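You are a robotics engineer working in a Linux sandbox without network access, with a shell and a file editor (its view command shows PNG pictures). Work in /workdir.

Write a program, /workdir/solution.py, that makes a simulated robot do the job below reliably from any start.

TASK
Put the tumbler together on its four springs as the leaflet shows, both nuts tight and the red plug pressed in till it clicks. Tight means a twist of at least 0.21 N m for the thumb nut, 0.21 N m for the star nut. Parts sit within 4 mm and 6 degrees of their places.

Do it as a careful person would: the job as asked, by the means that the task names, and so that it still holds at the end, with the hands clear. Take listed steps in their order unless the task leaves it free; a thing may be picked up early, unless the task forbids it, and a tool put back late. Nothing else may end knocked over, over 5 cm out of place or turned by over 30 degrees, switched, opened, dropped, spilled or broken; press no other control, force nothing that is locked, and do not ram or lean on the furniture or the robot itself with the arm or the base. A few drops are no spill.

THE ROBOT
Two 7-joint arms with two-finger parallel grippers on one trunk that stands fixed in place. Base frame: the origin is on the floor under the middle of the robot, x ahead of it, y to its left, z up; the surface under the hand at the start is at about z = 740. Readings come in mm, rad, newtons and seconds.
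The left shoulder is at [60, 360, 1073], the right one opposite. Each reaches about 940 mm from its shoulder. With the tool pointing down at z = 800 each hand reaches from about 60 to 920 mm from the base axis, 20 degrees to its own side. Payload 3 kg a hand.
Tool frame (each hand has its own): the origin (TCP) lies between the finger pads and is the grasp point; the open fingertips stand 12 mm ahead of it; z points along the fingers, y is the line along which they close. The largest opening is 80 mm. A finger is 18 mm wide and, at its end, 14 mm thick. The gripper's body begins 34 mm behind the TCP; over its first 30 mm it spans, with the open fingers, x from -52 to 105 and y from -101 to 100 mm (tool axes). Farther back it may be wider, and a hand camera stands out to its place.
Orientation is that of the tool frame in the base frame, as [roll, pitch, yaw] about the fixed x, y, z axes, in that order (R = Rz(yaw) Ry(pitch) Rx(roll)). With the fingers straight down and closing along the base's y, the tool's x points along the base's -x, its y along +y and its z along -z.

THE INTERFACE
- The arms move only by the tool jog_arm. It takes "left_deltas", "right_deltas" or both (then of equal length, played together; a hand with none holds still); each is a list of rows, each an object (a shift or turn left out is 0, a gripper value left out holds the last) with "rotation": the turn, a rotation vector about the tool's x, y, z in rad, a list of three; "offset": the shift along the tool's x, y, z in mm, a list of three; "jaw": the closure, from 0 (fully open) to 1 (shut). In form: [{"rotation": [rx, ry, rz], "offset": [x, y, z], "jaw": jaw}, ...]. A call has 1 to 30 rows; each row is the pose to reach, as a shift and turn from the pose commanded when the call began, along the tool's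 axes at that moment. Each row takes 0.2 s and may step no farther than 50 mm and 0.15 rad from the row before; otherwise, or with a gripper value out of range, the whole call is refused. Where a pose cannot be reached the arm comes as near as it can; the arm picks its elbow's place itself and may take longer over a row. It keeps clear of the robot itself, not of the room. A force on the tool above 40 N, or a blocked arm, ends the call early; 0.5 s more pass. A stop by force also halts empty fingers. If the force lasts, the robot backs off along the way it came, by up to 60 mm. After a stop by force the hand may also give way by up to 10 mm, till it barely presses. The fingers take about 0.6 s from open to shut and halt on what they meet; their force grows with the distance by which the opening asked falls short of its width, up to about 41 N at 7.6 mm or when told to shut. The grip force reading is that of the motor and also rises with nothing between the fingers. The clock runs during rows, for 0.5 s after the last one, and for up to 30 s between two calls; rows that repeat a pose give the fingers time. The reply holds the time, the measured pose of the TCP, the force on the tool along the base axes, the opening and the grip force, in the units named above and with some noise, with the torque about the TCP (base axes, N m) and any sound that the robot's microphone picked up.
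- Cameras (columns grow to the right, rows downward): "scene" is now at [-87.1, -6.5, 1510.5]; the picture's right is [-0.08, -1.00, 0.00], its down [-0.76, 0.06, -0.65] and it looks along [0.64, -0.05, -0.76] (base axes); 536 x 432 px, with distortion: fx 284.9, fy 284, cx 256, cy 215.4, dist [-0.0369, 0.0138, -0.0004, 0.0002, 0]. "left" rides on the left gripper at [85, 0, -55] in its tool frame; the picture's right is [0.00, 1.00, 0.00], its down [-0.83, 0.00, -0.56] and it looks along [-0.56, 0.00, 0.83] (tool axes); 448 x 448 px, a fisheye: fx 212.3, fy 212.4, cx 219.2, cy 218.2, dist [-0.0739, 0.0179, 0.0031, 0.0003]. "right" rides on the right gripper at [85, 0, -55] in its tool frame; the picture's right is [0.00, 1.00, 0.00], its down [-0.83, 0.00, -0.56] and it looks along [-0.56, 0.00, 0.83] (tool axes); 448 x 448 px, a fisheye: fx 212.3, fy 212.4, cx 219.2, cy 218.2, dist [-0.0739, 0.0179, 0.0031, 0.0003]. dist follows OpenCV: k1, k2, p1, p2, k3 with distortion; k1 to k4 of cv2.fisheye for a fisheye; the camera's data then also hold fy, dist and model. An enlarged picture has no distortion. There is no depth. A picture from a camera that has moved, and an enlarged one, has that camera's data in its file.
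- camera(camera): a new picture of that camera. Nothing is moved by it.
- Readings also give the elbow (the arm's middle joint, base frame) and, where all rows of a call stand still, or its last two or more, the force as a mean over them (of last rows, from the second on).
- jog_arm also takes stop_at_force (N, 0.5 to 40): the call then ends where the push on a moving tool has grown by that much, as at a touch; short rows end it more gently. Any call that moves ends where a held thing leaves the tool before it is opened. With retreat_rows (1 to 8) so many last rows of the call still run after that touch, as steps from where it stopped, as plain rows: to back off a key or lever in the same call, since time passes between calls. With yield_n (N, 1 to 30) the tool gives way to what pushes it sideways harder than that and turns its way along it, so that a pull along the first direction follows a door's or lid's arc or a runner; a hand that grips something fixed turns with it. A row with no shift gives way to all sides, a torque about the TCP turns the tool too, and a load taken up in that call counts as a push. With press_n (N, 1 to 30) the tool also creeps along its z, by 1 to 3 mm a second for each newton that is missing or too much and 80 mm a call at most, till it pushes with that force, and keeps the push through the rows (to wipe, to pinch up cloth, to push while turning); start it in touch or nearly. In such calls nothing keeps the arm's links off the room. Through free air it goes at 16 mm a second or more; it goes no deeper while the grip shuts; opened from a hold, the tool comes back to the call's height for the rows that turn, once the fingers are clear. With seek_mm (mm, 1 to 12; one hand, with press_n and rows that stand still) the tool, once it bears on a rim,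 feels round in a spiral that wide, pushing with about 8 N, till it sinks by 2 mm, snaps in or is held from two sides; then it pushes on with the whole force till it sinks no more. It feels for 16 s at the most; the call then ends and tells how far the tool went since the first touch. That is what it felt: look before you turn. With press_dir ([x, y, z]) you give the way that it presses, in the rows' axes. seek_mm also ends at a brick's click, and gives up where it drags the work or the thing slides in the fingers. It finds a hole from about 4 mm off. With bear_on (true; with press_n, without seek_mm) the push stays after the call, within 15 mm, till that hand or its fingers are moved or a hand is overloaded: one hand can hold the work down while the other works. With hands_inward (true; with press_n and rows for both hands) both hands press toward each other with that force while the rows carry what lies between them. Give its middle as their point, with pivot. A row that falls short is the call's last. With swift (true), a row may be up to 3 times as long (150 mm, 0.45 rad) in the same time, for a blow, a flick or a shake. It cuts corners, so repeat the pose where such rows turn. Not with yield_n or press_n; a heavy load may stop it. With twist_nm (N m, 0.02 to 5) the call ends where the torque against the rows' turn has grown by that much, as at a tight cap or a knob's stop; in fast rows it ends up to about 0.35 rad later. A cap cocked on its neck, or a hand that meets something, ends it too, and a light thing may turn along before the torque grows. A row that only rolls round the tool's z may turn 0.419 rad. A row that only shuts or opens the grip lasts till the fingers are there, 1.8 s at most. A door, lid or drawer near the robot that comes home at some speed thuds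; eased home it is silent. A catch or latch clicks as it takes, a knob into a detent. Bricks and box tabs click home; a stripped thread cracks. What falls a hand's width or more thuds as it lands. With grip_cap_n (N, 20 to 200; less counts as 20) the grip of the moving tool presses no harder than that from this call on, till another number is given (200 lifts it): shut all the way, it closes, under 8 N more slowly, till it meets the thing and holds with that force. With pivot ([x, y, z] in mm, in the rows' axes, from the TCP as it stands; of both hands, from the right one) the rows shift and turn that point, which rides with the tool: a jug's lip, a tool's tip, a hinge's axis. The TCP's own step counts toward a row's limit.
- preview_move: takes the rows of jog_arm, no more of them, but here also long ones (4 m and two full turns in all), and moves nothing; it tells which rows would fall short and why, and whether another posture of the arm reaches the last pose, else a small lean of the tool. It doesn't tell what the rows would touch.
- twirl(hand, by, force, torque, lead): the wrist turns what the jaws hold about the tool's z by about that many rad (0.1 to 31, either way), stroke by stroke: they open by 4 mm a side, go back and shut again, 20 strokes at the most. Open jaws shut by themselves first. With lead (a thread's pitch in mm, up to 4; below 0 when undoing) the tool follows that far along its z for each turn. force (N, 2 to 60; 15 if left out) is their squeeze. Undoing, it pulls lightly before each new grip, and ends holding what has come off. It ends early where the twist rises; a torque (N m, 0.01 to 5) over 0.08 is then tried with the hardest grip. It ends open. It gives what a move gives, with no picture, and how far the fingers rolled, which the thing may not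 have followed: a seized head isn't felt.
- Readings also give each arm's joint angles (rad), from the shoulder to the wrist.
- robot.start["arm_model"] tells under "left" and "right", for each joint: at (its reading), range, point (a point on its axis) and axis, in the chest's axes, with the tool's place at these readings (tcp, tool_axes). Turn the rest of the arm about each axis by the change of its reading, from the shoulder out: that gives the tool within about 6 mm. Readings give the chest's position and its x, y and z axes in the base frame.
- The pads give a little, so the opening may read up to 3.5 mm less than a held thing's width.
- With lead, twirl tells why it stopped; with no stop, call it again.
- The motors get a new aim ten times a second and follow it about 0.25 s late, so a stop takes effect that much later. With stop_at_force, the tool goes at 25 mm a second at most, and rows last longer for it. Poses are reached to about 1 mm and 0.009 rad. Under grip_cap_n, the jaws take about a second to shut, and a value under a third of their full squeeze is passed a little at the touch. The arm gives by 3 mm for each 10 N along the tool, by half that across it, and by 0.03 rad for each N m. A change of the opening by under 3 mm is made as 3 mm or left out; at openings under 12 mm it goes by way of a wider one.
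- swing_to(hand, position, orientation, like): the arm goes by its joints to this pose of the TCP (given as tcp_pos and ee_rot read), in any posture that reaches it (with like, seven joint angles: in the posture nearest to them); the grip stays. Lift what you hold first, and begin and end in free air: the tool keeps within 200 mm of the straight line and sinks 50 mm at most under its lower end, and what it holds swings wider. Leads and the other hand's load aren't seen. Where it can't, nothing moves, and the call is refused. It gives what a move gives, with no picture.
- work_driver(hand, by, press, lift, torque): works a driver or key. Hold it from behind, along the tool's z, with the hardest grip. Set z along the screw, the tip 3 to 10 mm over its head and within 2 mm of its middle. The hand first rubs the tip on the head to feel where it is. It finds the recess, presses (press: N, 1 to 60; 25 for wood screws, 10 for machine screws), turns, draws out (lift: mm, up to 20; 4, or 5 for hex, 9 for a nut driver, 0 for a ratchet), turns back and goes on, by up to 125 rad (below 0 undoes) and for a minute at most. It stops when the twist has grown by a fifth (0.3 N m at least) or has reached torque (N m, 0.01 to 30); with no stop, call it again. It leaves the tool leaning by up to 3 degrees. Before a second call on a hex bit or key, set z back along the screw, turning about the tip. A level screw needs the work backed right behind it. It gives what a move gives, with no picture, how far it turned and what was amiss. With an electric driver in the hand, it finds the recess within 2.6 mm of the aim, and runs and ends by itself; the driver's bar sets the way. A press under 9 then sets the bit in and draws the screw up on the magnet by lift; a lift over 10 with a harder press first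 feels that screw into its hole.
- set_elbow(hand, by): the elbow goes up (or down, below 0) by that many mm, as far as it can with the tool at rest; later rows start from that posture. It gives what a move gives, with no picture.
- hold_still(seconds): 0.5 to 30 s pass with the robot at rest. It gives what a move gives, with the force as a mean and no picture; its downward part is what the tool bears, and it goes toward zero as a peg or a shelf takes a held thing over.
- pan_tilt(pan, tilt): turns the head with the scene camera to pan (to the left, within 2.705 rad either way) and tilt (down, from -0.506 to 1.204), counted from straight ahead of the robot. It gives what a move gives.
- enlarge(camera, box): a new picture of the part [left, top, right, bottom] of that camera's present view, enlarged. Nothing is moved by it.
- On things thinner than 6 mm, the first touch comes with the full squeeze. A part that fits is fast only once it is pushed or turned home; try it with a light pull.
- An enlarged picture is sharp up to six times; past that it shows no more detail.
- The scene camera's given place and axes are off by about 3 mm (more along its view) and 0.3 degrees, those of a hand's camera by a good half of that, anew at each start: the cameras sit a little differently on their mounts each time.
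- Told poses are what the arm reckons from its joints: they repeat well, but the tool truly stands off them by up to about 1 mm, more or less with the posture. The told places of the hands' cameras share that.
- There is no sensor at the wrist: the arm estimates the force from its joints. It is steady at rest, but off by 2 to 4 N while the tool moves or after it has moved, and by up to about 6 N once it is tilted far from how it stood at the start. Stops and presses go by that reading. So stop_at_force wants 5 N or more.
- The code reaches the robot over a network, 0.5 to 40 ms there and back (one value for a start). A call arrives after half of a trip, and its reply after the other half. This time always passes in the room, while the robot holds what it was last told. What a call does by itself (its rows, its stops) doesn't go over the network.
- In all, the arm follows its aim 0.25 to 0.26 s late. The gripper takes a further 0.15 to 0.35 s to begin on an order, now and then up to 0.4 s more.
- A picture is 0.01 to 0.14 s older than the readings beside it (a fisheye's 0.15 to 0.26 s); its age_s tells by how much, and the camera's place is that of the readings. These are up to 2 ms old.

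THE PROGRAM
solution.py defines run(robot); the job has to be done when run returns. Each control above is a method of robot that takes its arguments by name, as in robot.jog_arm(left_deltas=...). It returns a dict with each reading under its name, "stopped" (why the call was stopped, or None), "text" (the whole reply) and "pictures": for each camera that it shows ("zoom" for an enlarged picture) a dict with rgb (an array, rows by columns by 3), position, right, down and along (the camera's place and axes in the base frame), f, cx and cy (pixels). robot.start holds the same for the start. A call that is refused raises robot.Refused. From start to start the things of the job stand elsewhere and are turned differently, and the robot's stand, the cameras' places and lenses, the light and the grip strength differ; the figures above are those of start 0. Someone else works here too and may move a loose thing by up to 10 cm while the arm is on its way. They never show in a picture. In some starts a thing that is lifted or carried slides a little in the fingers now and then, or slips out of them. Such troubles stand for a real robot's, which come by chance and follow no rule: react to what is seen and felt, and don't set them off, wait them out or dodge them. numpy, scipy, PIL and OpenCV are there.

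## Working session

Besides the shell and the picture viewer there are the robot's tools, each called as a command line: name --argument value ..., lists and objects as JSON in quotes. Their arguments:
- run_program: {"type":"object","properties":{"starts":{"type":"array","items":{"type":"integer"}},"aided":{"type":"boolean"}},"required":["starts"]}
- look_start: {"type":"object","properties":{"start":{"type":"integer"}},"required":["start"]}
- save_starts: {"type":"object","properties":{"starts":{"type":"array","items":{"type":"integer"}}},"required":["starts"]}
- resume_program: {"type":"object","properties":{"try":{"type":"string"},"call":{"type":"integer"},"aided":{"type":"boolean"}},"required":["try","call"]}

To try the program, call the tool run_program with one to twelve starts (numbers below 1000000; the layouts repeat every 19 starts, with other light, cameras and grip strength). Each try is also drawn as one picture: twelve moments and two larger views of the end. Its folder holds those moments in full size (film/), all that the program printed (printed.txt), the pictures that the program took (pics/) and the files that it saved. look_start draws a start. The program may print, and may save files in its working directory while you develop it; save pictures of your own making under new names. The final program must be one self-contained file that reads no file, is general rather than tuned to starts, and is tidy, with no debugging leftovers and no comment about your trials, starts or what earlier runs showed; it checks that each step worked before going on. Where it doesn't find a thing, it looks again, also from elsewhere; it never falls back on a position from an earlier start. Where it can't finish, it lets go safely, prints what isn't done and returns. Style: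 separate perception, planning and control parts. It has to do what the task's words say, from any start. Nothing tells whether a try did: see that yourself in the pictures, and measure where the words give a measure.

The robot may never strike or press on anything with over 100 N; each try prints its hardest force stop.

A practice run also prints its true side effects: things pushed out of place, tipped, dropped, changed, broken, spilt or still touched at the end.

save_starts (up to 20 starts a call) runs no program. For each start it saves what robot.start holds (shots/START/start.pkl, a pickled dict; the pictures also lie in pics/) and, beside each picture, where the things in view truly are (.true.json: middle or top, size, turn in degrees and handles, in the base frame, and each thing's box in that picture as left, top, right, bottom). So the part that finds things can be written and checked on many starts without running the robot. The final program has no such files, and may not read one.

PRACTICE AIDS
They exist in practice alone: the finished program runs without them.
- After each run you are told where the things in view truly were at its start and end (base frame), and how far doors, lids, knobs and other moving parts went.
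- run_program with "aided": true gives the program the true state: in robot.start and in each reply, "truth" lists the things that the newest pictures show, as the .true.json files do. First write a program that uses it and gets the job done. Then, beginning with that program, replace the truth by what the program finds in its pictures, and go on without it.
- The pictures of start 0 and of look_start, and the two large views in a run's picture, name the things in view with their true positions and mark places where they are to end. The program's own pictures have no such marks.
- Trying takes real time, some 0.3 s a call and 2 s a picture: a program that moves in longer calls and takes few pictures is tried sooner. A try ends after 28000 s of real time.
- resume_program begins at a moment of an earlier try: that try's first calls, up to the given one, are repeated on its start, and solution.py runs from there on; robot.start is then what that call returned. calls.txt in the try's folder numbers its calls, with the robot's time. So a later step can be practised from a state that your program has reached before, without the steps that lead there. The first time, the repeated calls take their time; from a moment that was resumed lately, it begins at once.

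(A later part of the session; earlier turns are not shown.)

```bash
cd /workdir; cat src/c_planning.py
```

```text
# ---------------------------------------------------------------------------------------------
# Planning
# ---------------------------------------------------------------------------------------------

UP = np.array([0.0, 0.0, 1.0])
SIDES = {"left": 1, "right": -1}
SHOULDERS = {side: np.array([60.0, 360.0 * sign, 1073.0]) for side, sign in SIDES.items()}
FULL_STRETCH = 714.0             # from the shoulder to the middle of the wrist
WRIST_RANGE = (-3.648, 2.077)    # of the last joint
WIDEST_OPENING = 80.0
SWIVEL = 0.2                     # how far the elbow may be from the top of its circle in tight places
MARGINS = (0, 2, 4, 8, 14, 24)
YAWS = np.radians(np.arange(-300, 300, 5.0))
# Ways to take a part: the hand's roll and pitch, and how far the TCP stands ahead of, beside and above its
# usual place. Where it stands beside, the jaws open wider and one of them sweeps the part in.
UPRIGHT = ((0.0, 0.0, 0.0, 0.0, 0.0),)
PITCHES = np.radians([0, -8, 8, -16, 16, -22, 24, -28, 32, 40])
LEANING = tuple(itertools.product(np.radians([0, -5, 5]), PITCHES, (0.0, -5.0, 5.0), (0.0,), (0.0,)))
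SWEEPING = tuple(itertools.product((0.0,), PITCHES, (0.0, -5.0, 5.0), (-12.0, 12.0, -22.0, 22.0), (0.0,)))
BY_THE_TOP = tuple(way[:4] + (7.0,) for way in LEANING)
STEEPEST = np.radians([-28, 48])     # the pitches at which the hand can still work on the table
RIGHTING = tuple((0.0, pitch, 0.0, 0.0, 0.0) for pitch in np.linspace(*STEEPEST, 20))
TOPPLE = np.radians(19)              # a part that is put down with less lean settles on its foot


def wrist_of(side, poses):
    up = axes_of(poses)[..., 2]
    flange = poses[..., :3] + 207 * up
    return flange + 88 * unit(square_to(up, SHOULDERS[side] - flange))


def stretch(side, poses):
    return np.linalg.norm(wrist_of(side, poses) - SHOULDERS[side], axis=-1)


def bearing(side, poses):
    return np.arctan2(poses[..., 1] - SHOULDERS[side][1], poses[..., 0] - SHOULDERS[side][0])


def yaw_with(side, pose, wrist_angle):
    """The hand's yaw at this place and angle of the last joint."""
    return bearing(side, pose) + SIDES[side] * wrist_angle


def wrist_allows(side, poses):
    angle = SIDES[side] * (poses[..., 5] - bearing(side, poses))
    slack = 0.2 + np.abs(poses[..., 3:5]).sum(-1)
    return (angle > WRIST_RANGE[0] + slack) & (angle < WRIST_RANGE[1] - slack)


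def elbow_up(side, pose, joints):
    """Roughly the joint angles that hold the hand at this pose with the whole arm in one upright plane."""
    toward = bearing(side, pose)
    return [-SIDES[side] * toward, joints[1] * np.cos(joints[2]), 0.0, joints[3], 0.0, abs(joints[5]),
            SIDES[side] * (pose[5] - toward)]


def within_reach(side, pose):
    """The pose, drawn toward the shoulder as far as the arm's length demands."""
    pose = pose.copy()
    for _ in range(3):
        pose[:2] -= max(0.0, stretch(side, pose) - FULL_STRETCH) * heading(bearing(side, pose))
    return pose


def box_shell(low, high, step=9.0):
    """Points on the sides and the bottom of a box."""
    points = np.array(list(itertools.product(*(np.linspace(a, b, int(np.ceil((b - a) / step)) + 1)
                                               for a, b in zip(low, high)))))
    return points[np.isclose(points, low).any(1) | np.isclose(points, high)[:, :2].any(1)]


HAND_BODY = np.vstack([box_shell((-21, -101, 34), (21, 101, 60)), box_shell((-26, -101, 60), (26, 101, 105)),
                       box_shell((28, -19, 43), (52, 19, 80)), box_shell((-35, 20, 105), (35, 92, 150)),
                       box_shell((-100, -14, 48), (-72, 14, 83)), box_shell((-111, -14, 60), (-26, 14, 72)),
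                       *(ring(46, z, count=28)(None)[0] for z in range(105, 240, 12))])


def hand_points(opening, load=None):
    """The hand's hull in its own frame, with that of the part that it holds."""
    inner = opening / 2
    finger = np.vstack([box_shell((-9, inner, -12), (9, inner + 14, 5), 5),
                        box_shell((-11, inner, 5), (11, inner + 24, 34), 6)])
    hull = [HAND_BODY, finger, finger * [1, -1, 1]]
    if load is not None:
        hull += [place(load.pose, circle(pose_at(), share * load.part.radius)) for share in (0.1, 0.55, 1.0)]
    return np.vstack(hull)


def forearm_shell():
    """The wrist and forearm, which bulges inward, as points toward the elbow, along the sixth axis and down."""
    rim = np.array([38, 53, 60])
    along, across = np.array(list(itertools.product([*-rim, *range(-19, 240, 19)],
                                                    [*-rim, *range(-19, 100, 18), *(70 + rim)]))).T
    depths = 60 ** 2 - np.minimum(along, 0) ** 2 - (across - np.clip(across, 0, 70)) ** 2
    return np.c_[along, across, np.sqrt(np.maximum(depths, 0))][depths > -1500]


FOREARM = forearm_shell()


def forearm_line(side, wrist, swivel):
    """The forearm's direction toward the elbow, with the elbow swung by swivel from the top of its circle."""
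    home, length = unit(SHOULDERS[side] - wrist), np.linalg.norm(SHOULDERS[side] - wrist, axis=-1, keepdims=True)
    rise = unit(square_to(home, UP))
    slope = np.arccos(np.minimum((393 ** 2 + length ** 2 - 327 ** 2) / (2 * 393 * length), 1)) + 0.21
    return home * np.cos(slope) + (rise * np.cos(swivel) + np.cross(home, rise) * np.sin(swivel)) * np.sin(slope)


def wrist_bend(side, poses):
    """How far the hand is bent against the forearm. Below 0 the wrist has to flip over."""
    wrist = wrist_of(side, poses)
    outward = unit(square_to(forearm_line(side, wrist, 0.0), wrist - SHOULDERS[side]))
    return np.sum(axes_of(poses)[..., 2] * outward, -1)


def forearm_points(side, poses, swivel):
    up = axes_of(poses)[..., 2]
    wrist = wrist_of(side, poses)
    for _ in range(2):
        along = forearm_line(side, wrist, swivel)
        back = unit(square_to(up, along))
        back *= np.sign(np.sum(back * (SHOULDERS[side] - wrist), -1, keepdims=True))
        wrist = poses[:, :3] + 207 * up + 88 * back
    across = SIDES[side] * np.cross(up, back)
    down = unit(np.cross(along, across))
    return wrist[:, None] + FOREARM @ np.stack([along, across, down * -np.sign(down[:, 2:])], 1)


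def swivel_of(side, pose, elbow):
    home = unit(SHOULDERS[side] - wrist_of(side, pose))
    rise, out = unit(square_to(home, UP)), elbow - SHOULDERS[side]
    return float(np.arctan2(out @ np.cross(home, rise), out @ rise))


class Relief:
    """The tops of everything that a hand must stay clear of."""

    def __init__(self, table, clutter, things):
        self.table = table
        clutter = ndimage.minimum_filter(clutter, 3)     # carving makes everything a cell too wide
        self.tops = np.where(clutter > 0, table + clutter, 0).astype(np.float32)
        for thing in things:
            distance = distances_from(thing.pose)
            for radius, top in thing.part.bulk:
                np.maximum(self.tops, thing.pose[2] + top, out=self.tops, where=distance <= radius + CELL / 2)
        self.grown = {margin: min(margin, 16) + cv2.dilate(
            self.tops, cv2.getStructuringElement(cv2.MORPH_ELLIPSE, (int(2 * margin / CELL) + 1,) * 2))
            for margin in MARGINS}

    def headroom(self, points, margin):
        return (points[..., 2] - self.grown[margin][cells_of(points)]).min(-1)

    def arm_room(self, side, poses, margin, swivels=(-SWIVEL, SWIVEL)):
        return np.min([self.headroom(forearm_points(side, poses, swivel), margin) for swivel in swivels], 0)

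    def lift_needed(self, side, poses, hull):
        """How far each pose has to be raised for the hand and the arm to be well clear."""
        points = hull @ np.swapaxes(axes_of(poses), 1, 2) + poses[:, None, :3]
        room = np.minimum(self.headroom(points, MARGINS[-1]), self.arm_room(side, poses, MARGINS[-1]))
        return np.maximum(0, -np.minimum(room, points[..., 2].min(-1) - self.table - 20))

    def tightness(self, side, poses, hull):
        """From 1 for a pose with room to spare to infinity for one that collides, there or on the way down."""
        points = hull @ np.swapaxes(axes_of(poses), 1, 2) + poses[:, None, :3]
        free = (points[:, :len(HAND_BODY), 2].min(-1) > self.table + 6) & (self.headroom(points, 0) >= 0)
        free[free] = self.arm_room(side, poses[free], 8) >= 0
        tightness = np.full(len(poses), np.inf)
        for margin in MARGINS[:-1]:
            free[free] = self.headroom(points[free], margin) >= 0
            tightness[free] = 15 / (margin + 1)
        return tightness


class World:
    """What is known of the table: the loose parts, the tumbler so far and the height of all else."""

    def __init__(self, table):
        self.table = table
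        self.clutter = np.full(GRID.shape[:2], TALLEST, np.float32)
        self.hints = Hints()
        self.loose = []
        self.base = None
        self.done = 0            # the number of steps

    def on_base(self, thing):
        return Thing(thing.part, compose(self.base, thing.pose))

    def cover(self):
        """The uppermost of the wide parts, in the base's frame."""
        return [thing for thing in (Thing(BASE, pose_at()), *STEPS[:self.done]) if thing.part.radius > 40][-1]

    def relief(self, without=(), stage=0):
        """The table as it is, or as it will be after more steps."""
        stage = max(stage, self.done)
        things = [thing for thing in self.loose if thing not in without and TURN_OF[thing.part.kind] >= stage]
        if self.base is not None:
            pegs = [Thing(PEG, pose_at(*at)) for at in PEGS]
            things += [self.on_base(thing) for thing in [Thing(BASE, pose_at()), *pegs, *STEPS[:stage]]]
        return Relief(self.table, self.clutter, things)


def opening_for(part):
    return part.grip_width + (14 if part.grip_width > 10 else 20)


def cruise_height(relief, side, start, goal, hull):
    """The lowest height at which the hand can go straight from above the start to above the goal."""
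    z = max(start[2], goal[2])
    count = 2 + int(max(apart(start, goal) / 15, np.abs(goal - start)[3:].max() / 0.12))
    return z + relief.lift_needed(side, np.linspace(at_height(start, z), at_height(goal, z), count), hull).max()


def plan_view(relief, side, now, target, distance, hull, mount, laden):
    """A pose from which the hand's camera looks down on the target, as steeply as can be.

    A laden hand keeps to the near side, rather than carry its load across the work.
    """
    poses, costs = [], []
    for short in (0, 30, 70, 120):
        eye = target[:3] + np.r_[-short * heading(bearing(side, target)), distance]
        poses += [np.r_[eye - place(pose_at(yaw=yaw), mount.origin), 0, 0, yaw] for yaw in YAWS[::2]]
        costs += [short / 8] * len(YAWS[::2])
    poses = np.array(poses)
    lifts = relief.lift_needed(side, poses, hull)
    poses[:, 2] += lifts
    costs += lifts / 25 + 0.4 * np.abs(poses[:, 5] - now[5]) + np.maximum(0, stretch(side, poses) - 680) / 25
    costs += laden * np.linalg.norm((poses - now)[:, :2], axis=1) / 80
    costs[~wrist_allows(side, poses) | (stretch(side, poses) > FULL_STRETCH - 4)] = np.inf
    if np.isinf(costs.min()):
        raise Failure(f"the {side} hand cannot get a view of a part")
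    return poses[costs.argmin()]


def plan_side_views(relief, side, now, target, hull):
    """Two poses above the target, a quarter turn apart, from which the camera sees it aslant."""
    poses = np.array([within_reach(side, pose_at(*target[:2], target[2] + 90, yaw=yaw)) for yaw in YAWS[::2]])
    poses[:, 2] += relief.lift_needed(side, poses, hull)
    costs = np.where(wrist_allows(side, poses), poses[:, 2] / 25 + 0.4 * np.abs(poses[:, 5] - now[5]), np.inf)
    first = np.argmin(costs[:-9] + costs[9:])
    return poses[[first, first + 9]]


@dataclass
class Grasp:
    cost: float = np.inf
    side: str = None
    pose: np.ndarray = None
    opening: float = 0.0
    thing: Thing = None      # as the hand treats it


def treatments(thing):
    """A part that lies aslant is taken across its axis; one that lies flat also by its ends, or as if reversed."""
    if not thing.part.aslant:
        return [thing]
    kind = thing.part.kind
    across = replace(thing.part, grip_width=kind.grip_width, endwise=False)
    choices = [Thing(across, thing.pose + pose_at(yaw=turn)) for turn in np.arange(0, 6, across.period)]
    if np.isclose(across.tilt, np.pi / 2):
        shift = kind.height / 2 + across.upright.pose[0]
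        choices.append(Thing(replace(across, grip_width=kind.height, endwise=True,
                                     upright=Thing(kind, across.upright.pose - pose_at(x=shift))),
                             compose(thing.pose, pose_at(x=shift))))
    return choices


def fingertip_depth(part, roll, pitch):
    return 12 * np.cos(pitch) + 9 * abs(np.sin(pitch)) + (opening_for(part) / 2 + 10) * abs(np.sin(roll)) + 1.2


def grasp_poses(thing, way):
    """The poses of the hand, one for every yaw, that take the thing in this way; none if a finger would miss."""
    part, (roll, pitch, ahead, aside, above), centre, yaws = thing.part, way, thing.pose[:2], YAWS
    z = max(part.grip_z + above, fingertip_depth(part, roll, pitch))
    bite = z - 12 / np.cos(pitch) + ahead * np.tan(pitch) + part.grip_width / 2 * abs(np.sin(roll))
    if part.aslant:
        centre = centre + (0 if part.endwise else 4 * np.sin(part.tilt)) * heading(thing.pose[5])
        yaws = (thing.pose[5] + np.pi * (np.arange(-3, 3) + part.endwise / 2) + [[0], [-0.2], [0.2]]).ravel()
    return np.array([pose_at(*(centre + ahead * heading(yaw) + (aside + rim) * heading(yaw + np.pi / 2)),
                             thing.pose[2] + z, roll, pitch, yaw)
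                     for yaw in yaws if bite < part.wall - 2.5
                     for rim in {part.grip_aside, -part.grip_aside}]).reshape(-1, 6)


def righting_pitch(part, pitch, turn):
    """The pitch at which the hand stands a part up that it took with this pitch and turn, and the lean that is left."""
    needed = pitch - part.tilt * np.sign(np.cos(turn))
    return np.clip(needed, *STEEPEST), np.abs(needed - np.clip(needed, *STEEPEST))


def stood_up(load, hand):
    """A load that was taken lying aslant, as the upright part that is put down; unchanged if it would fall back."""
    part, turn = load.part.kind, np.pi * np.round(load.pose[5] / np.pi)
    pitch, lean = righting_pitch(load.part, hand[4], turn)
    if lean > TOPPLE or load.part.endwise:
        return load
    foot, table = place(load.pose, load.part.upright.pose[:3]), pose_at(pitch=-pitch)
    up = axes_of(table)[:, 2]
    table[:3] = foot - up * max(part.profile[0][0] * np.sin(lean), fingertip_depth(part, 0.0, pitch) + foot @ up)
    return Thing(part, table)


def detour(thing, way, poses):
    """The cost of grasps that do not right a fallen part, so that it has to be taken once more."""
    part, turn = thing.part, poses[:, 5] - thing.pose[5]
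    if not part.aslant:
        return 4.0 if part.tilt and any(way) else 0.0
    lean = righting_pitch(part, way[1], turn)[1]
    return np.where((lean > TOPPLE) | part.endwise, 8, 4 * lean - 2 * abs(way[1])) + 4 * np.abs(np.sin(2 * turn))


def plan_grasp(relief, loose, ways, yaws, goal=None):
    """The best grasp with one of the hands; yaws tells for each of these how it is turned now.

    With a goal, the wrist must also be able to turn the part to it.
    """
    best = Grasp()
    for thing, way, side in itertools.product(treatments(loose), ways, yaws):
        opening = min(opening_for(thing.part) + 2 * abs(way[3]), WIDEST_OPENING)
        poses = grasp_poses(thing, way)
        if not len(poses):
            continue
        length = stretch(side, poses)
        costs = (np.abs(way) @ [12, 2, 0.2, 0.1, 0.3] + length / 300 + np.maximum(0, length - 690) / 10
                 + 0.1 * np.abs(poses[:, 5] - yaws[side]) + 30 * np.maximum(0, -wrist_bend(side, poses))
                 + detour(thing, way, poses))
        usable = wrist_allows(side, poses) & (length < FULL_STRETCH) & (costs + 1 < best.cost)
        if goal is not None:
            landings = poses + (goal - thing.pose)
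            landings[:, 5] = nearest_angle(landings[:, 5], yaw_with(side, goal, np.mean(WRIST_RANGE)))
            usable &= wrist_allows(side, landings - pose_at(yaw=0.1)) & wrist_allows(side, landings + pose_at(yaw=0.1))
        if usable.any() and opening / 2 - abs(way[3]) > thing.part.grip_width / 2 + 2.5:
            costs = costs[usable] + relief.tightness(side, poses[usable], hand_points(opening))
            if costs.min() < best.cost:
                best = Grasp(costs.min(), side, poses[usable][costs.argmin()], opening, thing)
    return best


def ways_for(part):
    """A sweeping finger would topple a tall part."""
    if part.aslant:
        return RIGHTING + LEANING
    return LEANING + (SWEEPING if part.height < 20 else BY_THE_TOP if part is SPRING else ())


def hand_poses(load, target):
    """The poses of the hand that bring its load to the target, in all the turns that fit there."""
    period = load.part.period if load.part is LID else np.pi / 2 if load.part is PLATE else np.radians(10)
    turns = period * np.arange(-np.ceil(9 / period), np.ceil(9 / period) + 1)
    return np.array([compose(target + pose_at(yaw=turn), invert(load.pose)) for turn in turns])


def plan_mounting(side, now, load, target, across=None):
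    """The hand's pose with its load at the target. With across, the jaws close across that direction."""
    poses = hand_poses(load, target)
    costs = 0.3 * np.abs(poses[:, 5] - now[5]) + np.maximum(0, stretch(side, poses) - 620) / 30
    if across is not None:
        costs += 10 * np.abs(np.sin(poses[:, 5] - across))
    costs[~wrist_allows(side, poses) | (stretch(side, poses) > FULL_STRETCH)] = np.inf
    if np.isinf(costs.min()):
        raise Mishap(f"the {side} hand cannot turn the {load.part.name} to its place")
    return poses[costs.argmin()]


def plan_parking(world, side, now, load, fitters):
    """The hand's pose for putting its load on a free spot, where one of the fitters can take it as it should."""
    part = load.part
    relief, later = world.relief(), world.relief(stage=TURN_OF[part.kind])
    room = CELL * ndimage.distance_transform_edt(relief.tops == 0)[::10, ::10]
    spots = GRID[::10, ::10][(room > part.radius + 35) & (GRID[::10, ::10, 0] > 360)]
    hull, ways = hand_points(opening_for(part), load), RIGHTING if part.aslant else UPRIGHT
    for spot in sorted(spots, key=lambda spot: apart(spot, now) + 0.5 * apart(spot, world.base)):
        target = pose_at(*spot, world.table)
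        takers = {fitter: 0.0 for fitter in fitters if stretch(fitter, raised(target, 20)) < 670}
        if not takers or apart(spot, world.base) < 150 + part.radius:
            continue
        poses = hand_poses(load, target)
        poses = poses[wrist_allows(side, poses) & (stretch(side, poses) < 690) & (wrist_bend(side, poses) > 0)]
        poses = sorted(poses[relief.tightness(side, poses, hull) < 2], key=lambda pose: abs(pose[5] - now[5]))
        for pose in poses[::3] if part.aslant else poses[:1]:
            if plan_grasp(later, Thing(part, compose(pose, load.pose)), ways, takers).cost < 4.5:
                return pose
    return None
```

```bash
cd /workdir; cat src/d_control.py
```

```text
# ---------------------------------------------------------------------------------------------
# Control
# ---------------------------------------------------------------------------------------------

TOOL_AXES = np.diag([-1.0, 1.0, -1.0])    # of the robot's tool frame, in the hand's frame
HOVER = 100.0                             # above a grasp
EMPTY_GAP = 0.6                           # the jaws read less when they are shut on nothing
SWING_HEIGHT = 350.0                      # above the table, for moves that do not keep to a straight line


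def extent(change):
    """The size of a change of pose, with turns counted at the edge of the hand."""
    return np.abs(change * [1, 1, 1, 120, 120, 120]).max()


def eased(demand):
    """Shares of a move, one a row, that start and end softly; demand is its length in full rows."""
    for count in itertools.count(1):
        speeds = np.minimum(np.minimum(np.arange(count), np.arange(count)[::-1]) + 1, 3)
        if speeds.max() / speeds.sum() * demand <= 1:
            return np.cumsum(speeds) / speeds.sum()


class Arm:
    """One arm, with its gripper and its camera."""

    def __init__(self, robot, side):
        self.robot, self.side, self.readings = robot, side, robot.start
        self.aim = self.pose
        self.lens = robot.start["pictures"][side]
        axes = axes_of(self.aim)
        self.mount = Mount((np.array(self.lens["position"]) - self.aim[:3]) @ axes,
                           np.array([self.lens[name] for name in ("right", "down", "along")]) @ axes)
        self.table_tint = None
        self.inspected = None    # the loose part that it last looked down on, and from where
        self.load = None         # the part in the jaws, with its pose in the hand's frame
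        self.taken_at = None     # the hand's pose when it took its load

    def read(self, name):
        return np.array(self.readings[f"{self.side}_{name}"], float)

    @property
    def pose(self):
        axes = Rotation.from_euler("xyz", self.read("ee_rot")).as_matrix() @ TOOL_AXES
        pose = np.r_[self.read("tcp_pos"), Rotation.from_matrix(axes).as_euler("xyz")]
        pose[5] = nearest_angle(pose[5], yaw_with(self.side, pose, self.read("joint angles")[6]))
        return pose

    @property
    def gap(self):
        return float(self.read("finger_gap"))

    def holds(self, part):
        """The pads give, so the gap may be well under the part's width."""
        return max(part.grip_width - 4.5, EMPTY_GAP) < self.gap < part.grip_width + 2.5

    @property
    def hull(self):
        return hand_points(self.gap, self.load)

    def jog(self, rows, **options):
        self.readings = self.robot.jog_arm(**{f"{self.side}_deltas": rows}, **options)

    def follow(self, path, **options):
        """Goes through the poses, one a row. Tells whether it was stopped."""
        axes = axes_of(self.aim) @ TOOL_AXES
        self.jog([{"offset": ((pose - self.aim)[:3] @ axes).tolist(),
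                   "rotation": Rotation.from_matrix(axes.T @ axes_of(pose) @ TOOL_AXES).as_rotvec().tolist()}
                  for pose in path], **options)
        stopped = bool(self.readings["stopped"])
        self.aim = path[-1]
        if stopped or "out of reach" in self.readings["text"]:
            self.resume()
        if self.load is not None and ("left the tool" in str(self.readings["stopped"]) or self.gap < EMPTY_GAP):
            lost, self.load = self.load, None
            raise Mishap(f"the {lost.part.name} slipped out of the fingers", lost.part.kind)
        return stopped

    def resume(self):
        """After a move that the robot ended by itself, the aim is the measured pose where they truly differ."""
        self.aim = np.where(np.abs(self.pose - self.aim) < [1.2, 1.2, 0, 0.012, 0.012, 0.012], self.aim, self.pose)

    def move(self, goal, step=45.0, **options):
        """Goes straight to the goal by at most step a row. Tells whether it was stopped."""
        def demand(end):
            return max(np.linalg.norm((end - self.aim)[:3]) / step, np.linalg.norm((end - self.aim)[3:]) / 0.13)

        calls = int(np.ceil(max(demand(goal) / 27, np.linalg.norm((goal - self.aim)[3:]) / 2.9, 1)))
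        for end in np.linspace(self.aim, goal, 1 + calls)[1:]:
            path = [within_reach(self.side, self.aim + share * (end - self.aim)) for share in eased(demand(end))]
            if self.follow(path[:30], **options):
                return True
        return False

    def go(self, goal):
        """Moves through free air and checks that it arrived."""
        if extent(goal - self.aim) < 0.2:
            return
        for limit in (1.5, 1.5, 5.0):
            if self.move(goal, 45.0 if self.load is None else 35.0):
                raise Mishap(f"the {self.side} hand met something: {self.readings['stopped']}")
            miss = self.pose - self.aim
            if extent(miss) < limit and extent(within_reach(self.side, goal) - self.aim) < 1:
                return
            self.aim = self.aim + 0.7 * miss
        raise Mishap(f"the {self.side} hand cannot get where it should")

    def travel(self, relief, goal):
        """Goes up, across and down to the goal, with room for the forearm to sink on to the work below it."""
        if abs(self.read("joint angles")[2]) > (0.9 if self.load is None else 2.0):
            self.straighten(relief.table)
        z = cruise_height(relief, self.side, self.aim, goal, self.hull)
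        self.go(at_height(self.aim, z))
        self.go(at_height(goal, z))
        swivel = swivel_of(self.side, self.pose, self.read("elbow"))
        if abs(swivel) > SWIVEL and relief.arm_room(self.side, raised(goal, -HOVER)[None], 14, [swivel]) < 0:
            self.straighten(relief.table)
        self.go(goal)

    def straighten(self, table):
        """Brings the elbow back on top. Left alone it drifts round till the shoulder is at its stop."""
        self.move(at_height(self.aim, max(self.aim[2], table + SWING_HEIGHT)))
        self.swing(self.aim, elbow_up(self.side, self.aim, self.read("joint angles")))

    def swing(self, goal, like):
        turn = Rotation.from_matrix(axes_of(goal) @ TOOL_AXES).as_euler("xyz")
        try:
            self.readings = self.robot.swing_to(hand=self.side, position=goal[:3].tolist(), orientation=turn.tolist(),
                                                like=like)
            self.aim = goal
        except self.robot.Refused:
            self.readings = self.robot.set_elbow(hand=self.side, by=200)
        self.resume()

    def settle(self, goal):
        """Comes down to the goal, always the same way, till the load or TCP stands right above its place.

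        Tells whether the way was free.
        """
        point = np.zeros(3) if self.load is None else self.load.pose[:3]
        aim = goal.copy()
        for _ in range(3):
            self.go(aim + pose_at(-2, -2, 10))
            stopped = self.follow([aim + pose_at(-1, -1, 5), aim, aim])
            if stopped or self.pose[2] > aim[2] + 3.5:
                self.move(raised(self.pose, 3))
                return False
            miss = (place(self.pose, point) - place(goal, point))[:2]
            if np.linalg.norm(miss) < 0.4:
                break
            aim = aim - 0.6 * pose_at(*miss)
        return True

    def lower(self, z, step=2.5, force=6.0):
        """Feels its way down to z and gives the height reached. A second try sorts out a false touch."""
        goal = at_height(self.aim, z)
        for _ in range(3):
            before = self.pose[2]
            if not self.move(goal, step, stop_at_force=force) or self.pose[2] < z + 2.5 or before - self.pose[2] < 1:
                break
        return self.pose[2]

    def open(self, gap):
        self.load = None
        self.jog([{"jaw": float(np.clip(1 - gap / WIDEST_OPENING, 0, 1))}])

    def squeeze(self, force):
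        self.jog([{"jaw": 1.0}], grip_cap_n=force)

    def twirl(self, by, torque):
        """Turns the nut between the jaws. Gives the turn and whether the twist ended it."""
        self.readings = self.robot.twirl(hand=self.side, by=by, force=15, torque=torque)
        self.resume()
        return abs(self.readings.get("fingers rolled", 0.0)), bool(self.readings["stopped"])

    def rest(self):
        self.readings = self.robot.hold_still(seconds=0.5)

    def look_round(self):
        self.rest()
        return View(self.robot.camera(camera=self.side)["pictures"][self.side], self.pose, self.mount)

    def look_at(self, centre, radius):
        """An enlarged view of what lies within the radius of this point."""
        self.rest()
        whole = View(self.lens, self.pose, self.mount)
        middle = np.array([self.lens["cx"], self.lens["cy"]])
        pixel = whole.project(centre[:3])
        half = np.clip(radius * whole.scale(centre[:3]), 38, 125)
        while np.linalg.norm(np.abs(pixel - middle) + half) > 205:
            pixel = middle + 0.95 * (pixel - middle)
        box = np.round(np.r_[pixel - half, pixel + half]).astype(int).tolist()
        return View(self.robot.enlarge(camera=self.side, box=box)["pictures"]["zoom"], self.pose, self.mount)
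```

```bash
cd /workdir; cat src/e_job.py
```

```text
# ---------------------------------------------------------------------------------------------
# The job
# ---------------------------------------------------------------------------------------------

NOMINAL_TABLE = 740.0
PLAIN = 0.33             # the least score of a part that is really there
FAIR = 0.24              # the least score of a look that only has to confirm a place
FAINT = 0.2              # the least score of a fallen part, which may lean in any way
WORK_AREA = 520.0        # round the base; farther out stand racks with posts too thin to show in the map
EASY = 6.5               # the highest cost of a grasp that leaves room to spare
SURVEY_SHIFTS = ((0, 0), (0, 0), (0, 0), (-50, 90), (0, 0), (-50, -90), (0, 0), (-30, 0))    # one for each attempt
SEARCH = [np.zeros(2)] + [1.7 * heading(k * np.pi / 3) for k in (0, 3, 1, 4, 2, 5)]
FASTENED = (THUMB_NUT, STAR_NUT, PLUG)
NUT_TURNS = 6.0
WRENCH_HEIGHT = {THUMB_NUT: 21.7, STAR_NUT: 22.0}    # of the TCP above the nut's seat, clear of the rod's tip
WRENCH_STROKE, NUDGE = 1.25, 0.025
WRENCH_PRESS = 2.5       # how far the hand is aimed below the nut that it holds
TIGHT = 0.25             # N m


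class Job:
    def __init__(self, robot):
        self.arms = {side: Arm(robot, side) for side in SIDES}
        self.world = World(NOMINAL_TABLE)
        self.survey_views = None

    def run(self):
        self.retry("find the base", self.measure_base, look_first=True)
        for step in STEPS:
            self.retry(f"fit the {step.part.name}", self.fit_next)
            if step.part in (LID, STAR_NUT):
                self.retry("bring the filler hole to its place", self.true_up)

    def retry(self, aim, action, look_first=False):
        for attempt, shift in enumerate(SURVEY_SHIFTS):
            try:
                if attempt or look_first:
                    self.empty_hands()
                    self.survey(shift)
                return action()
            except Mishap as mishap:
                print(f"While trying to {aim}: {mishap}.")
                self.world.hints.upset |= {mishap.upset} & STANCES.keys()
        raise Failure(f"could not {aim}")

    # Sharing the room between the arms

    def park(self, arm):
        spot = pose_at(560, 560 * SIDES[arm.side], self.world.table + 360)
        if apart(arm.aim, spot) > 1:
            arm.travel(self.world.relief(), spot + pose_at(yaw=np.clip(arm.aim[5], -1.2, 1.2)))

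    def other(self, arm):
        return next(other for other in self.arms.values() if other is not arm)

    def send(self, arm, goal):
        self.park(self.other(arm))
        arm.travel(self.world.relief(), goal)

    def nearest_arm(self, pose):
        return self.arms[min(SIDES, key=lambda side: stretch(side, pose_at(*pose[:3])))]

    def fitters(self):
        """The sides whose arms reach the top of the tumbler."""
        return [side for side in SIDES if stretch(side, pose_at(*self.world.base[:2], self.world.table + 270)) < 700]

    def empty_hands(self):
        for arm in self.arms.values():
            if arm.load is not None:
                self.put_aside(arm)

    # Looking

    def survey(self, shift=(0, 0)):
        """Maps the table from four places and finds the parts that are still loose."""
        world, views = self.world, []
        for arm in self.arms.values():
            arm.move(at_height(arm.aim, max(arm.aim[2], world.table + 330)))
            arm.open(WIDEST_OPENING)
        for side, arm in self.arms.items():
            for x, yaw in ((480, 0), (730, -SIDES[side] * np.pi)):
                self.send(arm, pose_at(x + shift[0], 190 * SIDES[side] - 40 + shift[1], world.table + 330, yaw=yaw))
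                views.append(arm.look_round())
            arm.table_tint = table_tint(views[-2], world.table)
        tints = [table_tint(view, world.table) for view in views]
        self.survey_views = views, tints
        heights = carve(views, tints, world.table)
        cover = world.cover()
        wanted = [(cover.part, world.table + cover.pose[2])] + [(step.part, world.table) for step in STEPS[world.done:]]
        tumbler, *loose = identify(views, tints, heights, wanted, world.hints)
        if world.base is None:
            if tumbler is None:
                raise Mishap("the base is not to be seen")
            world.base = tumbler.pose
        elif tumbler is not None and apart(tumbler.pose, world.base) > 15:
            world.base[:2] = tumbler.pose[:2]
        world.loose = [thing for thing in loose if thing is not None]
        for thing in [Thing(BASE, world.base), *world.loose]:
            erase(heights, thing)
        world.clutter = heights
        self.refine_base()

    def refine_base(self):
        """Corrects the base's pose by a close look at the widest part on top."""
        world = self.world
        cover = world.on_base(world.cover())
        view = self.look_down_on(self.nearest_arm(cover.pose), raised(cover.pose, cover.part.bulk[0][1] + 12), 90)
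        pose, score = locate([view], cover.part, cover.pose, 18)
        if score < PLAIN and not world.done:
            world.base = None
            raise Mishap("the base is not where it was seen")
        if score >= PLAIN and apart(pose, world.base) > (1 if cover.part is BASE else 4):
            world.base[:2] = pose[:2]
            world.base[5] = pose[5] if cover.part is BASE else world.base[5]

    def look_down_on(self, arm, centre, radius):
        """A view from straight above, in which a round part shows without bias."""
        self.send(arm, plan_view(self.world.relief(), arm.side, arm.aim, centre, max(115, 1.9 * radius), arm.hull,
                                 arm.mount, laden=arm.load is not None))
        return arm.look_at(centre, radius)

    def measure_base(self):
        """Finds the table's height by touch, calibrates both cameras on the pegs and reads the label."""
        world = self.world
        arm, top = self.nearest_arm(world.base), world.table + BASE.height
        arm.squeeze(20)
        self.send(arm, pose_at(*world.base[:2], top + 45, yaw=arm.aim[5]))
        touch = arm.lower(top, step=1.5) - 12
        arm.go(at_height(arm.aim, top + 45))
        if abs(touch - top) > 10:
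            raise Mishap("the base is not under the hand")
        world.table = world.base[2] = touch - BASE.height
        world.base = self.calibrate(arm)
        self.calibrate(self.other(arm))
        world.hints.barred = distances_from(world.base) > WORK_AREA
        self.survey()
        world.base[5] = filler_side(*self.survey_views, world.base)
        world.hints.fixtures = world.clutter > 0
        world.hints.barred |= world.hints.fixtures & (distances_from(world.base) > WORK_AREA - 90)

    def calibrate(self, arm):
        """Finds where the arm's camera truly sits. Gives the base's pose as it sees it."""
        world, views = self.world, []
        arm.open(WIDEST_OPENING)
        wrist_angles = np.linspace(WRIST_RANGE[0] + 0.45, WRIST_RANGE[1] - 0.45, 4)
        for height, angles in ((205, wrist_angles[::-1]), (115, wrist_angles)):
            for angle in angles:
                pose = pose_at(*world.base[:2], world.table + height, yaw=yaw_with(arm.side, world.base, angle))
                pose[:2] -= max(0, stretch(arm.side, pose) - 690) * heading(bearing(arm.side, pose))
                self.send(arm, pose)
                views.append(arm.look_at(raised(world.base, PEG_TOP), 62))
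        solved = calibrate(views, world.base)
        if solved is None:
            world.base = None
            raise Mishap(f"the {arm.side} camera does not see the pegs")
        arm.mount, base = solved
        return base

    # Picking up and putting aside

    def best_grasp(self, sides, thing, upright=False, stage=0, without=()):
        relief = self.world.relief((thing, *without), stage)
        return plan_grasp(relief, thing, UPRIGHT if upright else ways_for(thing.part),
                          {side: self.arms[side].aim[5] for side in sides},
                          self.world.base if thing.part is LID and upright else None)

    def clear_the_way(self):
        """Moves those loose parts that the next step would put out of the hands' reach."""
        for thing in list(self.world.loose):
            def cost(stage):
                return self.best_grasp(SIDES, thing, stage=stage).cost

            turn, done = TURN_OF[thing.part.kind], self.world.done
            if done < turn and cost(turn) > EASY and min(cost(turn), cost(done + 1)) > cost(done) + 1:
                self.inspect(thing)
                self.shift(thing)

    def shift(self, thing):
        """Takes a part in whatever way there is room for, rights it if it can, and puts it on a free spot."""
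        arm = self.arms[self.best_grasp(SIDES, thing).side or self.make_room(thing)]
        self.pick(arm, thing)
        if thing.part.aslant:
            arm.load = stood_up(arm.load, arm.taken_at)
        elif thing.part.tilt and np.abs(arm.taken_at[3:5]).max() < 0.2:
            arm = self.hand_over(arm)
        return self.put_aside(arm)

    def make_room(self, thing):
        """Moves the loose parts that keep the hands from this one. Gives the side that can then take it."""
        near = sorted(self.world.loose, key=lambda other: apart(other.pose, thing.pose) - other.part.radius)
        near = [other for other in near if other is not thing][:4]
        for group in (*itertools.combinations(near, 1), *itertools.combinations(near, 2)):
            if self.best_grasp(SIDES, thing, without=group).side and all(self.best_grasp(SIDES, other).side
                                                                         for other in group):
                for other in group:
                    self.inspect(other)
                    self.shift(other)
                break
        side = self.best_grasp(SIDES, thing).side
        if side is None:
            raise Mishap(f"no hand can get at the {thing.part.name}")
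        return side

    def hand_over(self, giver):
        """Turns a part over: the other hand takes it from the opposite side, its jaws across the giver's."""
        world, taker, sign, part = self.world, self.other(giver), SIDES[giver.side], giver.load.part.kind
        take = pose_at(520, 0, world.table + 360, pitch=np.radians(-75), yaw=sign * np.pi / 2)
        load = Thing(part, pose_at(z=-part.grip_z))
        crossed = pose_at(*place(take, [0, 0, giver.load.part.height - part.grip_z]), roll=-sign * np.radians(105))
        give = compose(crossed, invert(pose_at(*giver.load.pose[:5])))
        taker.open(opening_for(part))
        self.send(giver, give)
        taker.travel(world.relief(), compose(take, pose_at(z=HOVER)))
        taker.go(compose(take, pose_at(z=25)))
        try:
            if not taker.move(take, 4, stop_at_force=10):
                taker.squeeze(part.squeeze)
            if not taker.holds(part):
                taker.open(opening_for(part))
                raise Mishap(f"the other hand cannot take the {part.name} over", part)
            giver.open(opening_for(part))
            taker.load, taker.taken_at = load, None
        finally:
            for arm, pose in ((giver, give), (taker, take)):
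                arm.go(compose(pose, pose_at(z=HOVER)))
        return taker

    def fetch(self, part):
        """Takes the part upright with an arm that can fit it, and gives that arm."""
        things = [thing for thing in self.world.loose if thing.part.kind is part]
        if not things:
            raise Mishap(f"the {part.name} is not to be seen", part)
        thing = min(things, key=lambda thing: self.best_grasp(SIDES, thing).cost)
        for _ in range(5):
            self.inspect(thing)
            grasp = self.best_grasp(self.fitters(), thing, upright=True)
            if thing.part is part and grasp.cost < EASY:
                self.pick(self.arms[grasp.side], thing, upright=True)
                return self.arms[grasp.side]
            thing = self.shift(thing)
        raise Mishap(f"the {part.name} cannot be taken upright", part)

    def inspect(self, thing, arm=None):
        """Measures a loose part's pose, unless that hand has just done so. An upset part is seen from the sides too."""
        world, part = self.world, thing.part.kind
        arm = arm or self.arms[self.best_grasp(SIDES, thing).side or self.nearest_arm(thing.pose).side]
        if arm.inspected == (thing, arm.aim.tobytes()):
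            return
        upset = part in world.hints.upset
        centre, radius = raised(thing.pose, thing.part.bulk[0][1]), part.radius + (30 if upset else 20)
        views, model, pose = [self.look_down_on(arm, centre, radius)], part, thing.pose
        if upset:
            for side_view in plan_side_views(world.relief(), arm.side, arm.aim, centre, arm.hull):
                self.send(arm, side_view)
                views.append(arm.look_at(centre, radius))
            model, pose, score = judge_stance(views, part, pose)
        if not model.tilt:
            model, (pose, score) = part, locate(views[:1], part, pose, 12)
        least = FAINT if model.tilt and not world.hints.fixtures[cells_of(pose)] else PLAIN
        if score < least or tint_error(views[0], model, pose, arm.table_tint) > 2:
            world.hints.doubted.append(thing)
            raise Mishap(f"the {part.name} is not where it was seen", part)
        pose[5] = nearest_angle(pose[5], 0.0)
        thing.part, thing.pose, arm.inspected = model, pose, (thing, arm.aim.tobytes())

    def pick(self, arm, thing, upright=False):
        self.inspect(thing, arm)
        part, grasp = thing.part, self.best_grasp([arm.side], thing, upright)
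        if grasp.side is None or upright and part.tilt:
            raise Mishap(f"the {arm.side} hand cannot get at the {part.name}")
        arm.open(grasp.opening)
        self.send(arm, raised(grasp.pose, HOVER))
        view = arm.look_at(raised(thing.pose, part.bulk[0][1]), part.radius + 18)
        again, score = fit([view], part.edges, thing.pose, pose_at(10, 10), coarse=0.8 + part.radius / 80)
        if score < (0.75 * FAINT if part.tilt else FAIR) or apart(again, thing.pose) > 5 + 2 * part.aslant:
            self.world.hints.doubted.append(thing)
            raise Mishap(f"the {part.name} has been moved", part.kind)
        if arm.lower(grasp.pose[2] + 14, step=5, force=8) < grasp.pose[2] + 17 and arm.settle(raised(grasp.pose, 4)):
            arm.lower(grasp.pose[2], force=8)
        part, blocked = grasp.thing.part, arm.pose[2] > grasp.pose[2] + 2.5
        if not blocked:
            arm.squeeze(part.squeeze)
        if blocked or not arm.holds(part):
            arm.open(grasp.opening)
            arm.go(raised(grasp.pose, HOVER))
            raise Mishap(f"the fingers missed the {part.name}", part.kind)
        self.world.loose.remove(thing)
        arm.load, arm.taken_at = Thing(part, compose(invert(arm.pose), grasp.thing.pose)), arm.aim
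        arm.load.pose[1] = part.grip_aside * np.sign(arm.load.pose[1]) + part.grip_z * -np.sin(arm.pose[3])
        arm.go(raised(arm.aim, 25))

    def put_aside(self, arm):
        """Puts the load on a free spot or, if there is none, back where it was."""
        load = arm.load
        goal = plan_parking(self.world, arm.side, arm.aim, load, self.fitters())
        goal = arm.taken_at if goal is None else goal
        if goal is None:
            raise Failure(f"there is no free spot for the {load.part.name}")
        self.send(arm, raised(goal, 25))
        arm.lower(goal[2] - 1)
        thing = Thing(load.part, pose_at(*place(arm.pose, load.pose[:3])[:2], self.world.table,
                                         yaw=arm.pose[5] + load.pose[5]))
        self.let_go(arm)
        self.world.loose.append(thing)
        return thing

    def let_go(self, arm):
        arm.open(max(arm.gap + 12, 24))
        arm.go(raised(arm.aim, HOVER))

    # Fitting

    def fit_next(self):
        world = self.world
        part = STEPS[world.done].part
        ways_to_fit = {SPRING: self.fit_spring, PLATE: self.fit_plate, THUMB_NUT: self.fit_nut,
                       STAR_NUT: self.fit_nut, PLUG: self.fit_plug}
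        self.clear_the_way()
        arm = self.fetch(part)
        seat = world.on_base(STEPS[world.done]).pose
        try:
            seat = ways_to_fit.get(part, self.fit_on_rod)(arm, seat)
        except Mishap as mishap:
            if arm.load is not None or part in FASTENED or apart(arm.pose, seat) > part.grip_aside + 8:
                raise
            print(f"Right above its place {mishap}; it may have dropped in.")
            self.let_go(arm)
        if not self.sits(arm, Thing(part, seat)):
            message = f"the {part.name} does not sit in its place"
            raise Failure(message) if part in WRENCH_HEIGHT else Mishap(message, part)
        world.done += 1

    def sits(self, arm, thing):
        """Checks by a slanting view, in which a wrong height shows too, that the part is in its place.

        Where that fails, it looks once more from another side.
        """
        part = thing.part
        centre = raised(thing.pose, part.bulk[0][1])
        for again in (False, True):
            if again:
                relief = self.world.relief(stage=self.world.done + 1)
                side_views = plan_side_views(relief, arm.side, arm.aim, centre, arm.hull)
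                arm.travel(relief, max(side_views, key=lambda pose: abs(pose[5] - arm.aim[5])))
            view = arm.look_at(centre, part.radius + 15)
            pose, score = locate([view], part, thing.pose, 6)
            if score >= FAIR and apart(pose, thing.pose) <= 4 and tint_error(view, part, pose, arm.table_tint) < 2:
                return True
        return False

    def aim_at(self, arm, edges, pose, z, name):
        """The true pose of a peg, rod or hole whose rim is z above the given pose."""
        view = self.look_down_on(arm, raised(pose, z), 20)
        pose, score = fit([view], edges, pose, pose_at(6, 6), coarse=0.5)
        if score < FAIR:
            raise Mishap(f"the {name} is not where it was")
        return pose

    def insert(self, arm, seat, meets, ends, play, across=None):
        """Lowers the load over its seat, from where its foot meets the rim to where it ends.

        A load that has slid in the fingers touches early, by less than play.
        """
        hand = plan_mounting(arm.side, arm.aim, arm.load, seat, across)
        above_foot = hand[2] - seat[2]
        for shift in SEARCH:
            self.send(arm, at_height(hand + pose_at(*shift), meets + above_foot + 30))
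            free = arm.settle(at_height(hand + pose_at(*shift), meets + above_foot + 7))
            if free and arm.lower(ends + above_foot - 1) < ends + above_foot + play:
                return
            arm.go(at_height(arm.aim, meets + above_foot + 30))
        raise Mishap(f"the {arm.load.part.name} does not go on")

    def fit_spring(self, arm, seat):
        peg = self.aim_at(arm, PEG.edges, at_height(seat, self.world.table), PEG_TOP, "peg")
        seat = at_height(peg, seat[2])
        self.insert(arm, seat, peg[2] + PEG_TOP, seat[2], play=6.5)
        self.let_go(arm)
        return seat

    def fit_plate(self, arm, seat):
        world = self.world
        self.find_plate_pegs(arm)
        view = self.look_down_on(arm, world.base + pose_at(*-40 * heading(arm.aim[5]), BASE.height), 110)
        base, score = fit([view], BASE.edges[:1], world.base, pose_at(6, 6))
        if score < FAIR or apart(base, world.base) > 4.5:
            raise Mishap("the base is not where it was")
        self.insert(arm, seat, world.table + BASE.height + SPRING.height, seat[2], play=6)
        self.let_go(arm)
        return seat

    def find_plate_pegs(self, arm):
        """The pegs are under the plate, so the other hand looks at it from below."""
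        world, watcher, sign = self.world, self.other(arm), SIDES[arm.side]
        shown = pose_at(540, 60 * sign, world.table + 340, yaw=-sign * np.pi / 2)
        self.send(arm, shown)
        watcher.open(WIDEST_OPENING)
        spot = pose_at(540, -74 * sign, world.table + 190, pitch=np.radians(-50), yaw=sign * np.pi / 2)
        relief = world.relief()
        watcher.travel(relief, raised(spot, relief.lift_needed(watcher.side, spot[None], watcher.hull)[0]))
        turns = []
        for turn in (0.0, 0.35, 0.7):
            arm.go(shown + pose_at(yaw=sign * turn))
            plate = compose(arm.pose, arm.load.pose)
            view = watcher.look_at(plate, 70)
            plate = fit([view], PLATE_UNDERSIDE[:1], plate, pose_at(4, 4, 4))[0]
            plate = fit([view], PLATE_UNDERSIDE[1:], plate, pose_at(yaw=np.pi / 4))[0]
            turns.append(nearest_angle(plate[5] - arm.pose[5], turns[0] if turns else 0.0, np.pi / 2))
        arm.go(shown)
        watcher.go(watcher.aim - pose_at(y=60 * sign))
        self.park(watcher)
        if np.median(np.abs(turns - np.median(turns))) > 0.025:
            raise Mishap("the plate's pegs cannot be made out")
        arm.load.pose[5] = np.median(turns)

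    def over_rod(self, arm, seat):
        """Finds the rod. Gives the seat right under its tip, and the tip's height."""
        plate = self.world.on_base(STEPS[TURN_OF[PLATE]]).pose
        edges = ROD_EDGES + BOSS_EDGES if self.world.cover().part is PLATE else ROD_EDGES
        plate = self.aim_at(arm, edges, plate, ROD_TOP, "rod")
        return at_height(plate, seat[2]), plate[2] + ROD_TOP

    def fit_on_rod(self, arm, seat):
        """Lowers the part as far as the palm clears the rod; it slides the rest of the way."""
        seat, tip = self.over_rod(arm, seat)
        self.insert(arm, seat, tip, max(seat[2], tip - 31.5 + arm.load.pose[2]), play=12)
        self.let_go(arm)
        return seat

    def fit_nut(self, arm, seat):
        seat, tip = self.over_rod(arm, seat)
        nut = arm.load.part
        self.insert(arm, seat, tip, seat[2] + 4, play=min(10, tip - seat[2] - 5.3))
        arm.open(nut.grip_width + 10)
        arm.go(at_height(arm.aim, seat[2] + WRENCH_HEIGHT[nut]))
        turned = 0.0
        while turned < 2 * np.pi * (NUT_TURNS + 4):
            rolled, resisted = arm.twirl(np.clip(2 * np.pi * (NUT_TURNS + 0.3) - turned, 4, 20), TIGHT)
            turned += max(rolled, 1.0)
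            if (resisted or turned > 2 * np.pi * NUT_TURNS) and self.tighten(arm, nut, seat):
                arm.go(raised(arm.aim, HOVER))
                return seat
        arm.go(raised(arm.aim, HOVER))
        raise Failure(f"the {nut.name} does not get tight")

    def tighten(self, arm, nut, seat):
        """Presses the nut down and turns it on in small steps with the hardest grip. Tells whether it got tight.

        The twist's reading is too rough for this. But it takes 0.3 N m or more to pry the jaws apart, or to
        lean the springs over so that they lift the hand; turning on from there would throw the plate off.
        """
        arm.open(nut.grip_width + 14)
        arm.go(pose_at(*seat[:2], seat[2] + WRENCH_HEIGHT[nut], yaw=arm.aim[5] if wrist_allows(
            arm.side, arm.aim - pose_at(yaw=WRENCH_STROKE)) else arm.aim[5] + WRENCH_STROKE + 0.1))
        arm.squeeze(200)
        arm.follow([raised(arm.aim, -WRENCH_PRESS)] * 2)
        felt, tight = [], False
        while not tight and len(felt) * NUDGE < WRENCH_STROKE:
            arm.follow([arm.aim - pose_at(yaw=NUDGE)] * 2)
            felt.append((arm.pose[2], arm.gap))
            lift, spread = np.mean(felt[-2:], 0) - np.min(felt, 0)
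            tight = lift > 1.3 or spread > 0.75
        arm.follow([arm.aim + pose_at(z=WRENCH_PRESS, yaw=3 * NUDGE)] * 2)
        arm.open(nut.grip_width + 14)
        return tight

    def true_up(self):
        """Measures the lid, and sets it right by the uppermost part: the plate has some play on its springs."""
        world = self.world
        arm = min(self.arms.values(), key=lambda arm: apart(arm.aim, world.base))
        lid, top, yaw = world.on_base(STEPS[TURN_OF[LID]]).pose, world.on_base(STEPS[world.done - 1]), arm.aim[5]
        for may_correct in (True, True, True, False):
            seen, score = locate([self.look_down_on(arm, raised(lid, 10), 85)], LID, lid, 6)
            if score < FAIR:
                raise Mishap("the lid is not where it was")
            turn = nearest_angle(lid[5] - seen[5], 0.0)
            hole_error = apart(place(seen, [*FILLER, 0]), place(lid, [*FILLER, 0]))
            if not may_correct or abs(turn) < 0.035 and hole_error < 1.8:
                break
            grip = pose_at(*seen[:2], top.pose[2] + top.part.grip_z + 2, yaw=yaw)
            arm.open(opening_for(top.part))
            self.send(arm, raised(grip, 40))
            if arm.settle(raised(grip, 10)) and arm.lower(grip[2]) < grip[2] + 2.5:
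                arm.squeeze(20)
                correction = pose_at(*(lid - seen)[:2], yaw=np.clip(turn, -0.3, 0.3))
                arm.move(arm.aim + correction, step=1)
                yaw += correction[5]
            self.let_go(arm)
        if abs(turn) > np.radians(6):
            raise Failure("the lid cannot be turned to its place")

    def fit_plug(self, arm, seat):
        lid = self.world.on_base(STEPS[TURN_OF[LID]]).pose
        hole = self.aim_at(arm, FILLER_EDGES, at_height(seat, lid[2]), 9.5, "filler hole")
        seat = at_height(hole, seat[2])
        self.insert(arm, seat, seat[2] + 6, seat[2] + 1, play=4.2, across=lid[5])
        touch, idle = arm.aim, arm.read("force")[2]
        clicked = "snap" in str(arm.readings.get("heard"))
        while not clicked and arm.read("force")[2] - idle < 32 and touch[2] - arm.aim[2] < 16:
            stopped = arm.follow([raised(arm.aim, -1.2)] * 2)
            clicked = any(sound in str(arm.readings.get("heard")) for sound in ("snap", "click"))
            if stopped:
                break
        arm.move(at_height(touch, arm.pose[2]), step=4)
        if not clicked:
            arm.go(raised(touch, 40))
            raise Mishap("the plug does not click")
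        self.let_go(arm)
        return seat

    def finish(self):
        """Puts down what the hands still hold and takes them clear."""
        self.empty_hands()
        for arm in self.arms.values():
            self.park(arm)


def run(robot):
    job = Job(robot)
    try:
        job.run()
    except (Failure, robot.Refused) as trouble:
        print(f"Stopped: {trouble}. Not fitted: {', '.join(step.part.name for step in STEPS[job.world.done:])}.")
    else:
        print("The tumbler is put together.")
    try:
        job.finish()
    except (Failure, Mishap, robot.Refused) as trouble:
        print(f"The hands could not be cleared: {trouble}.")
```

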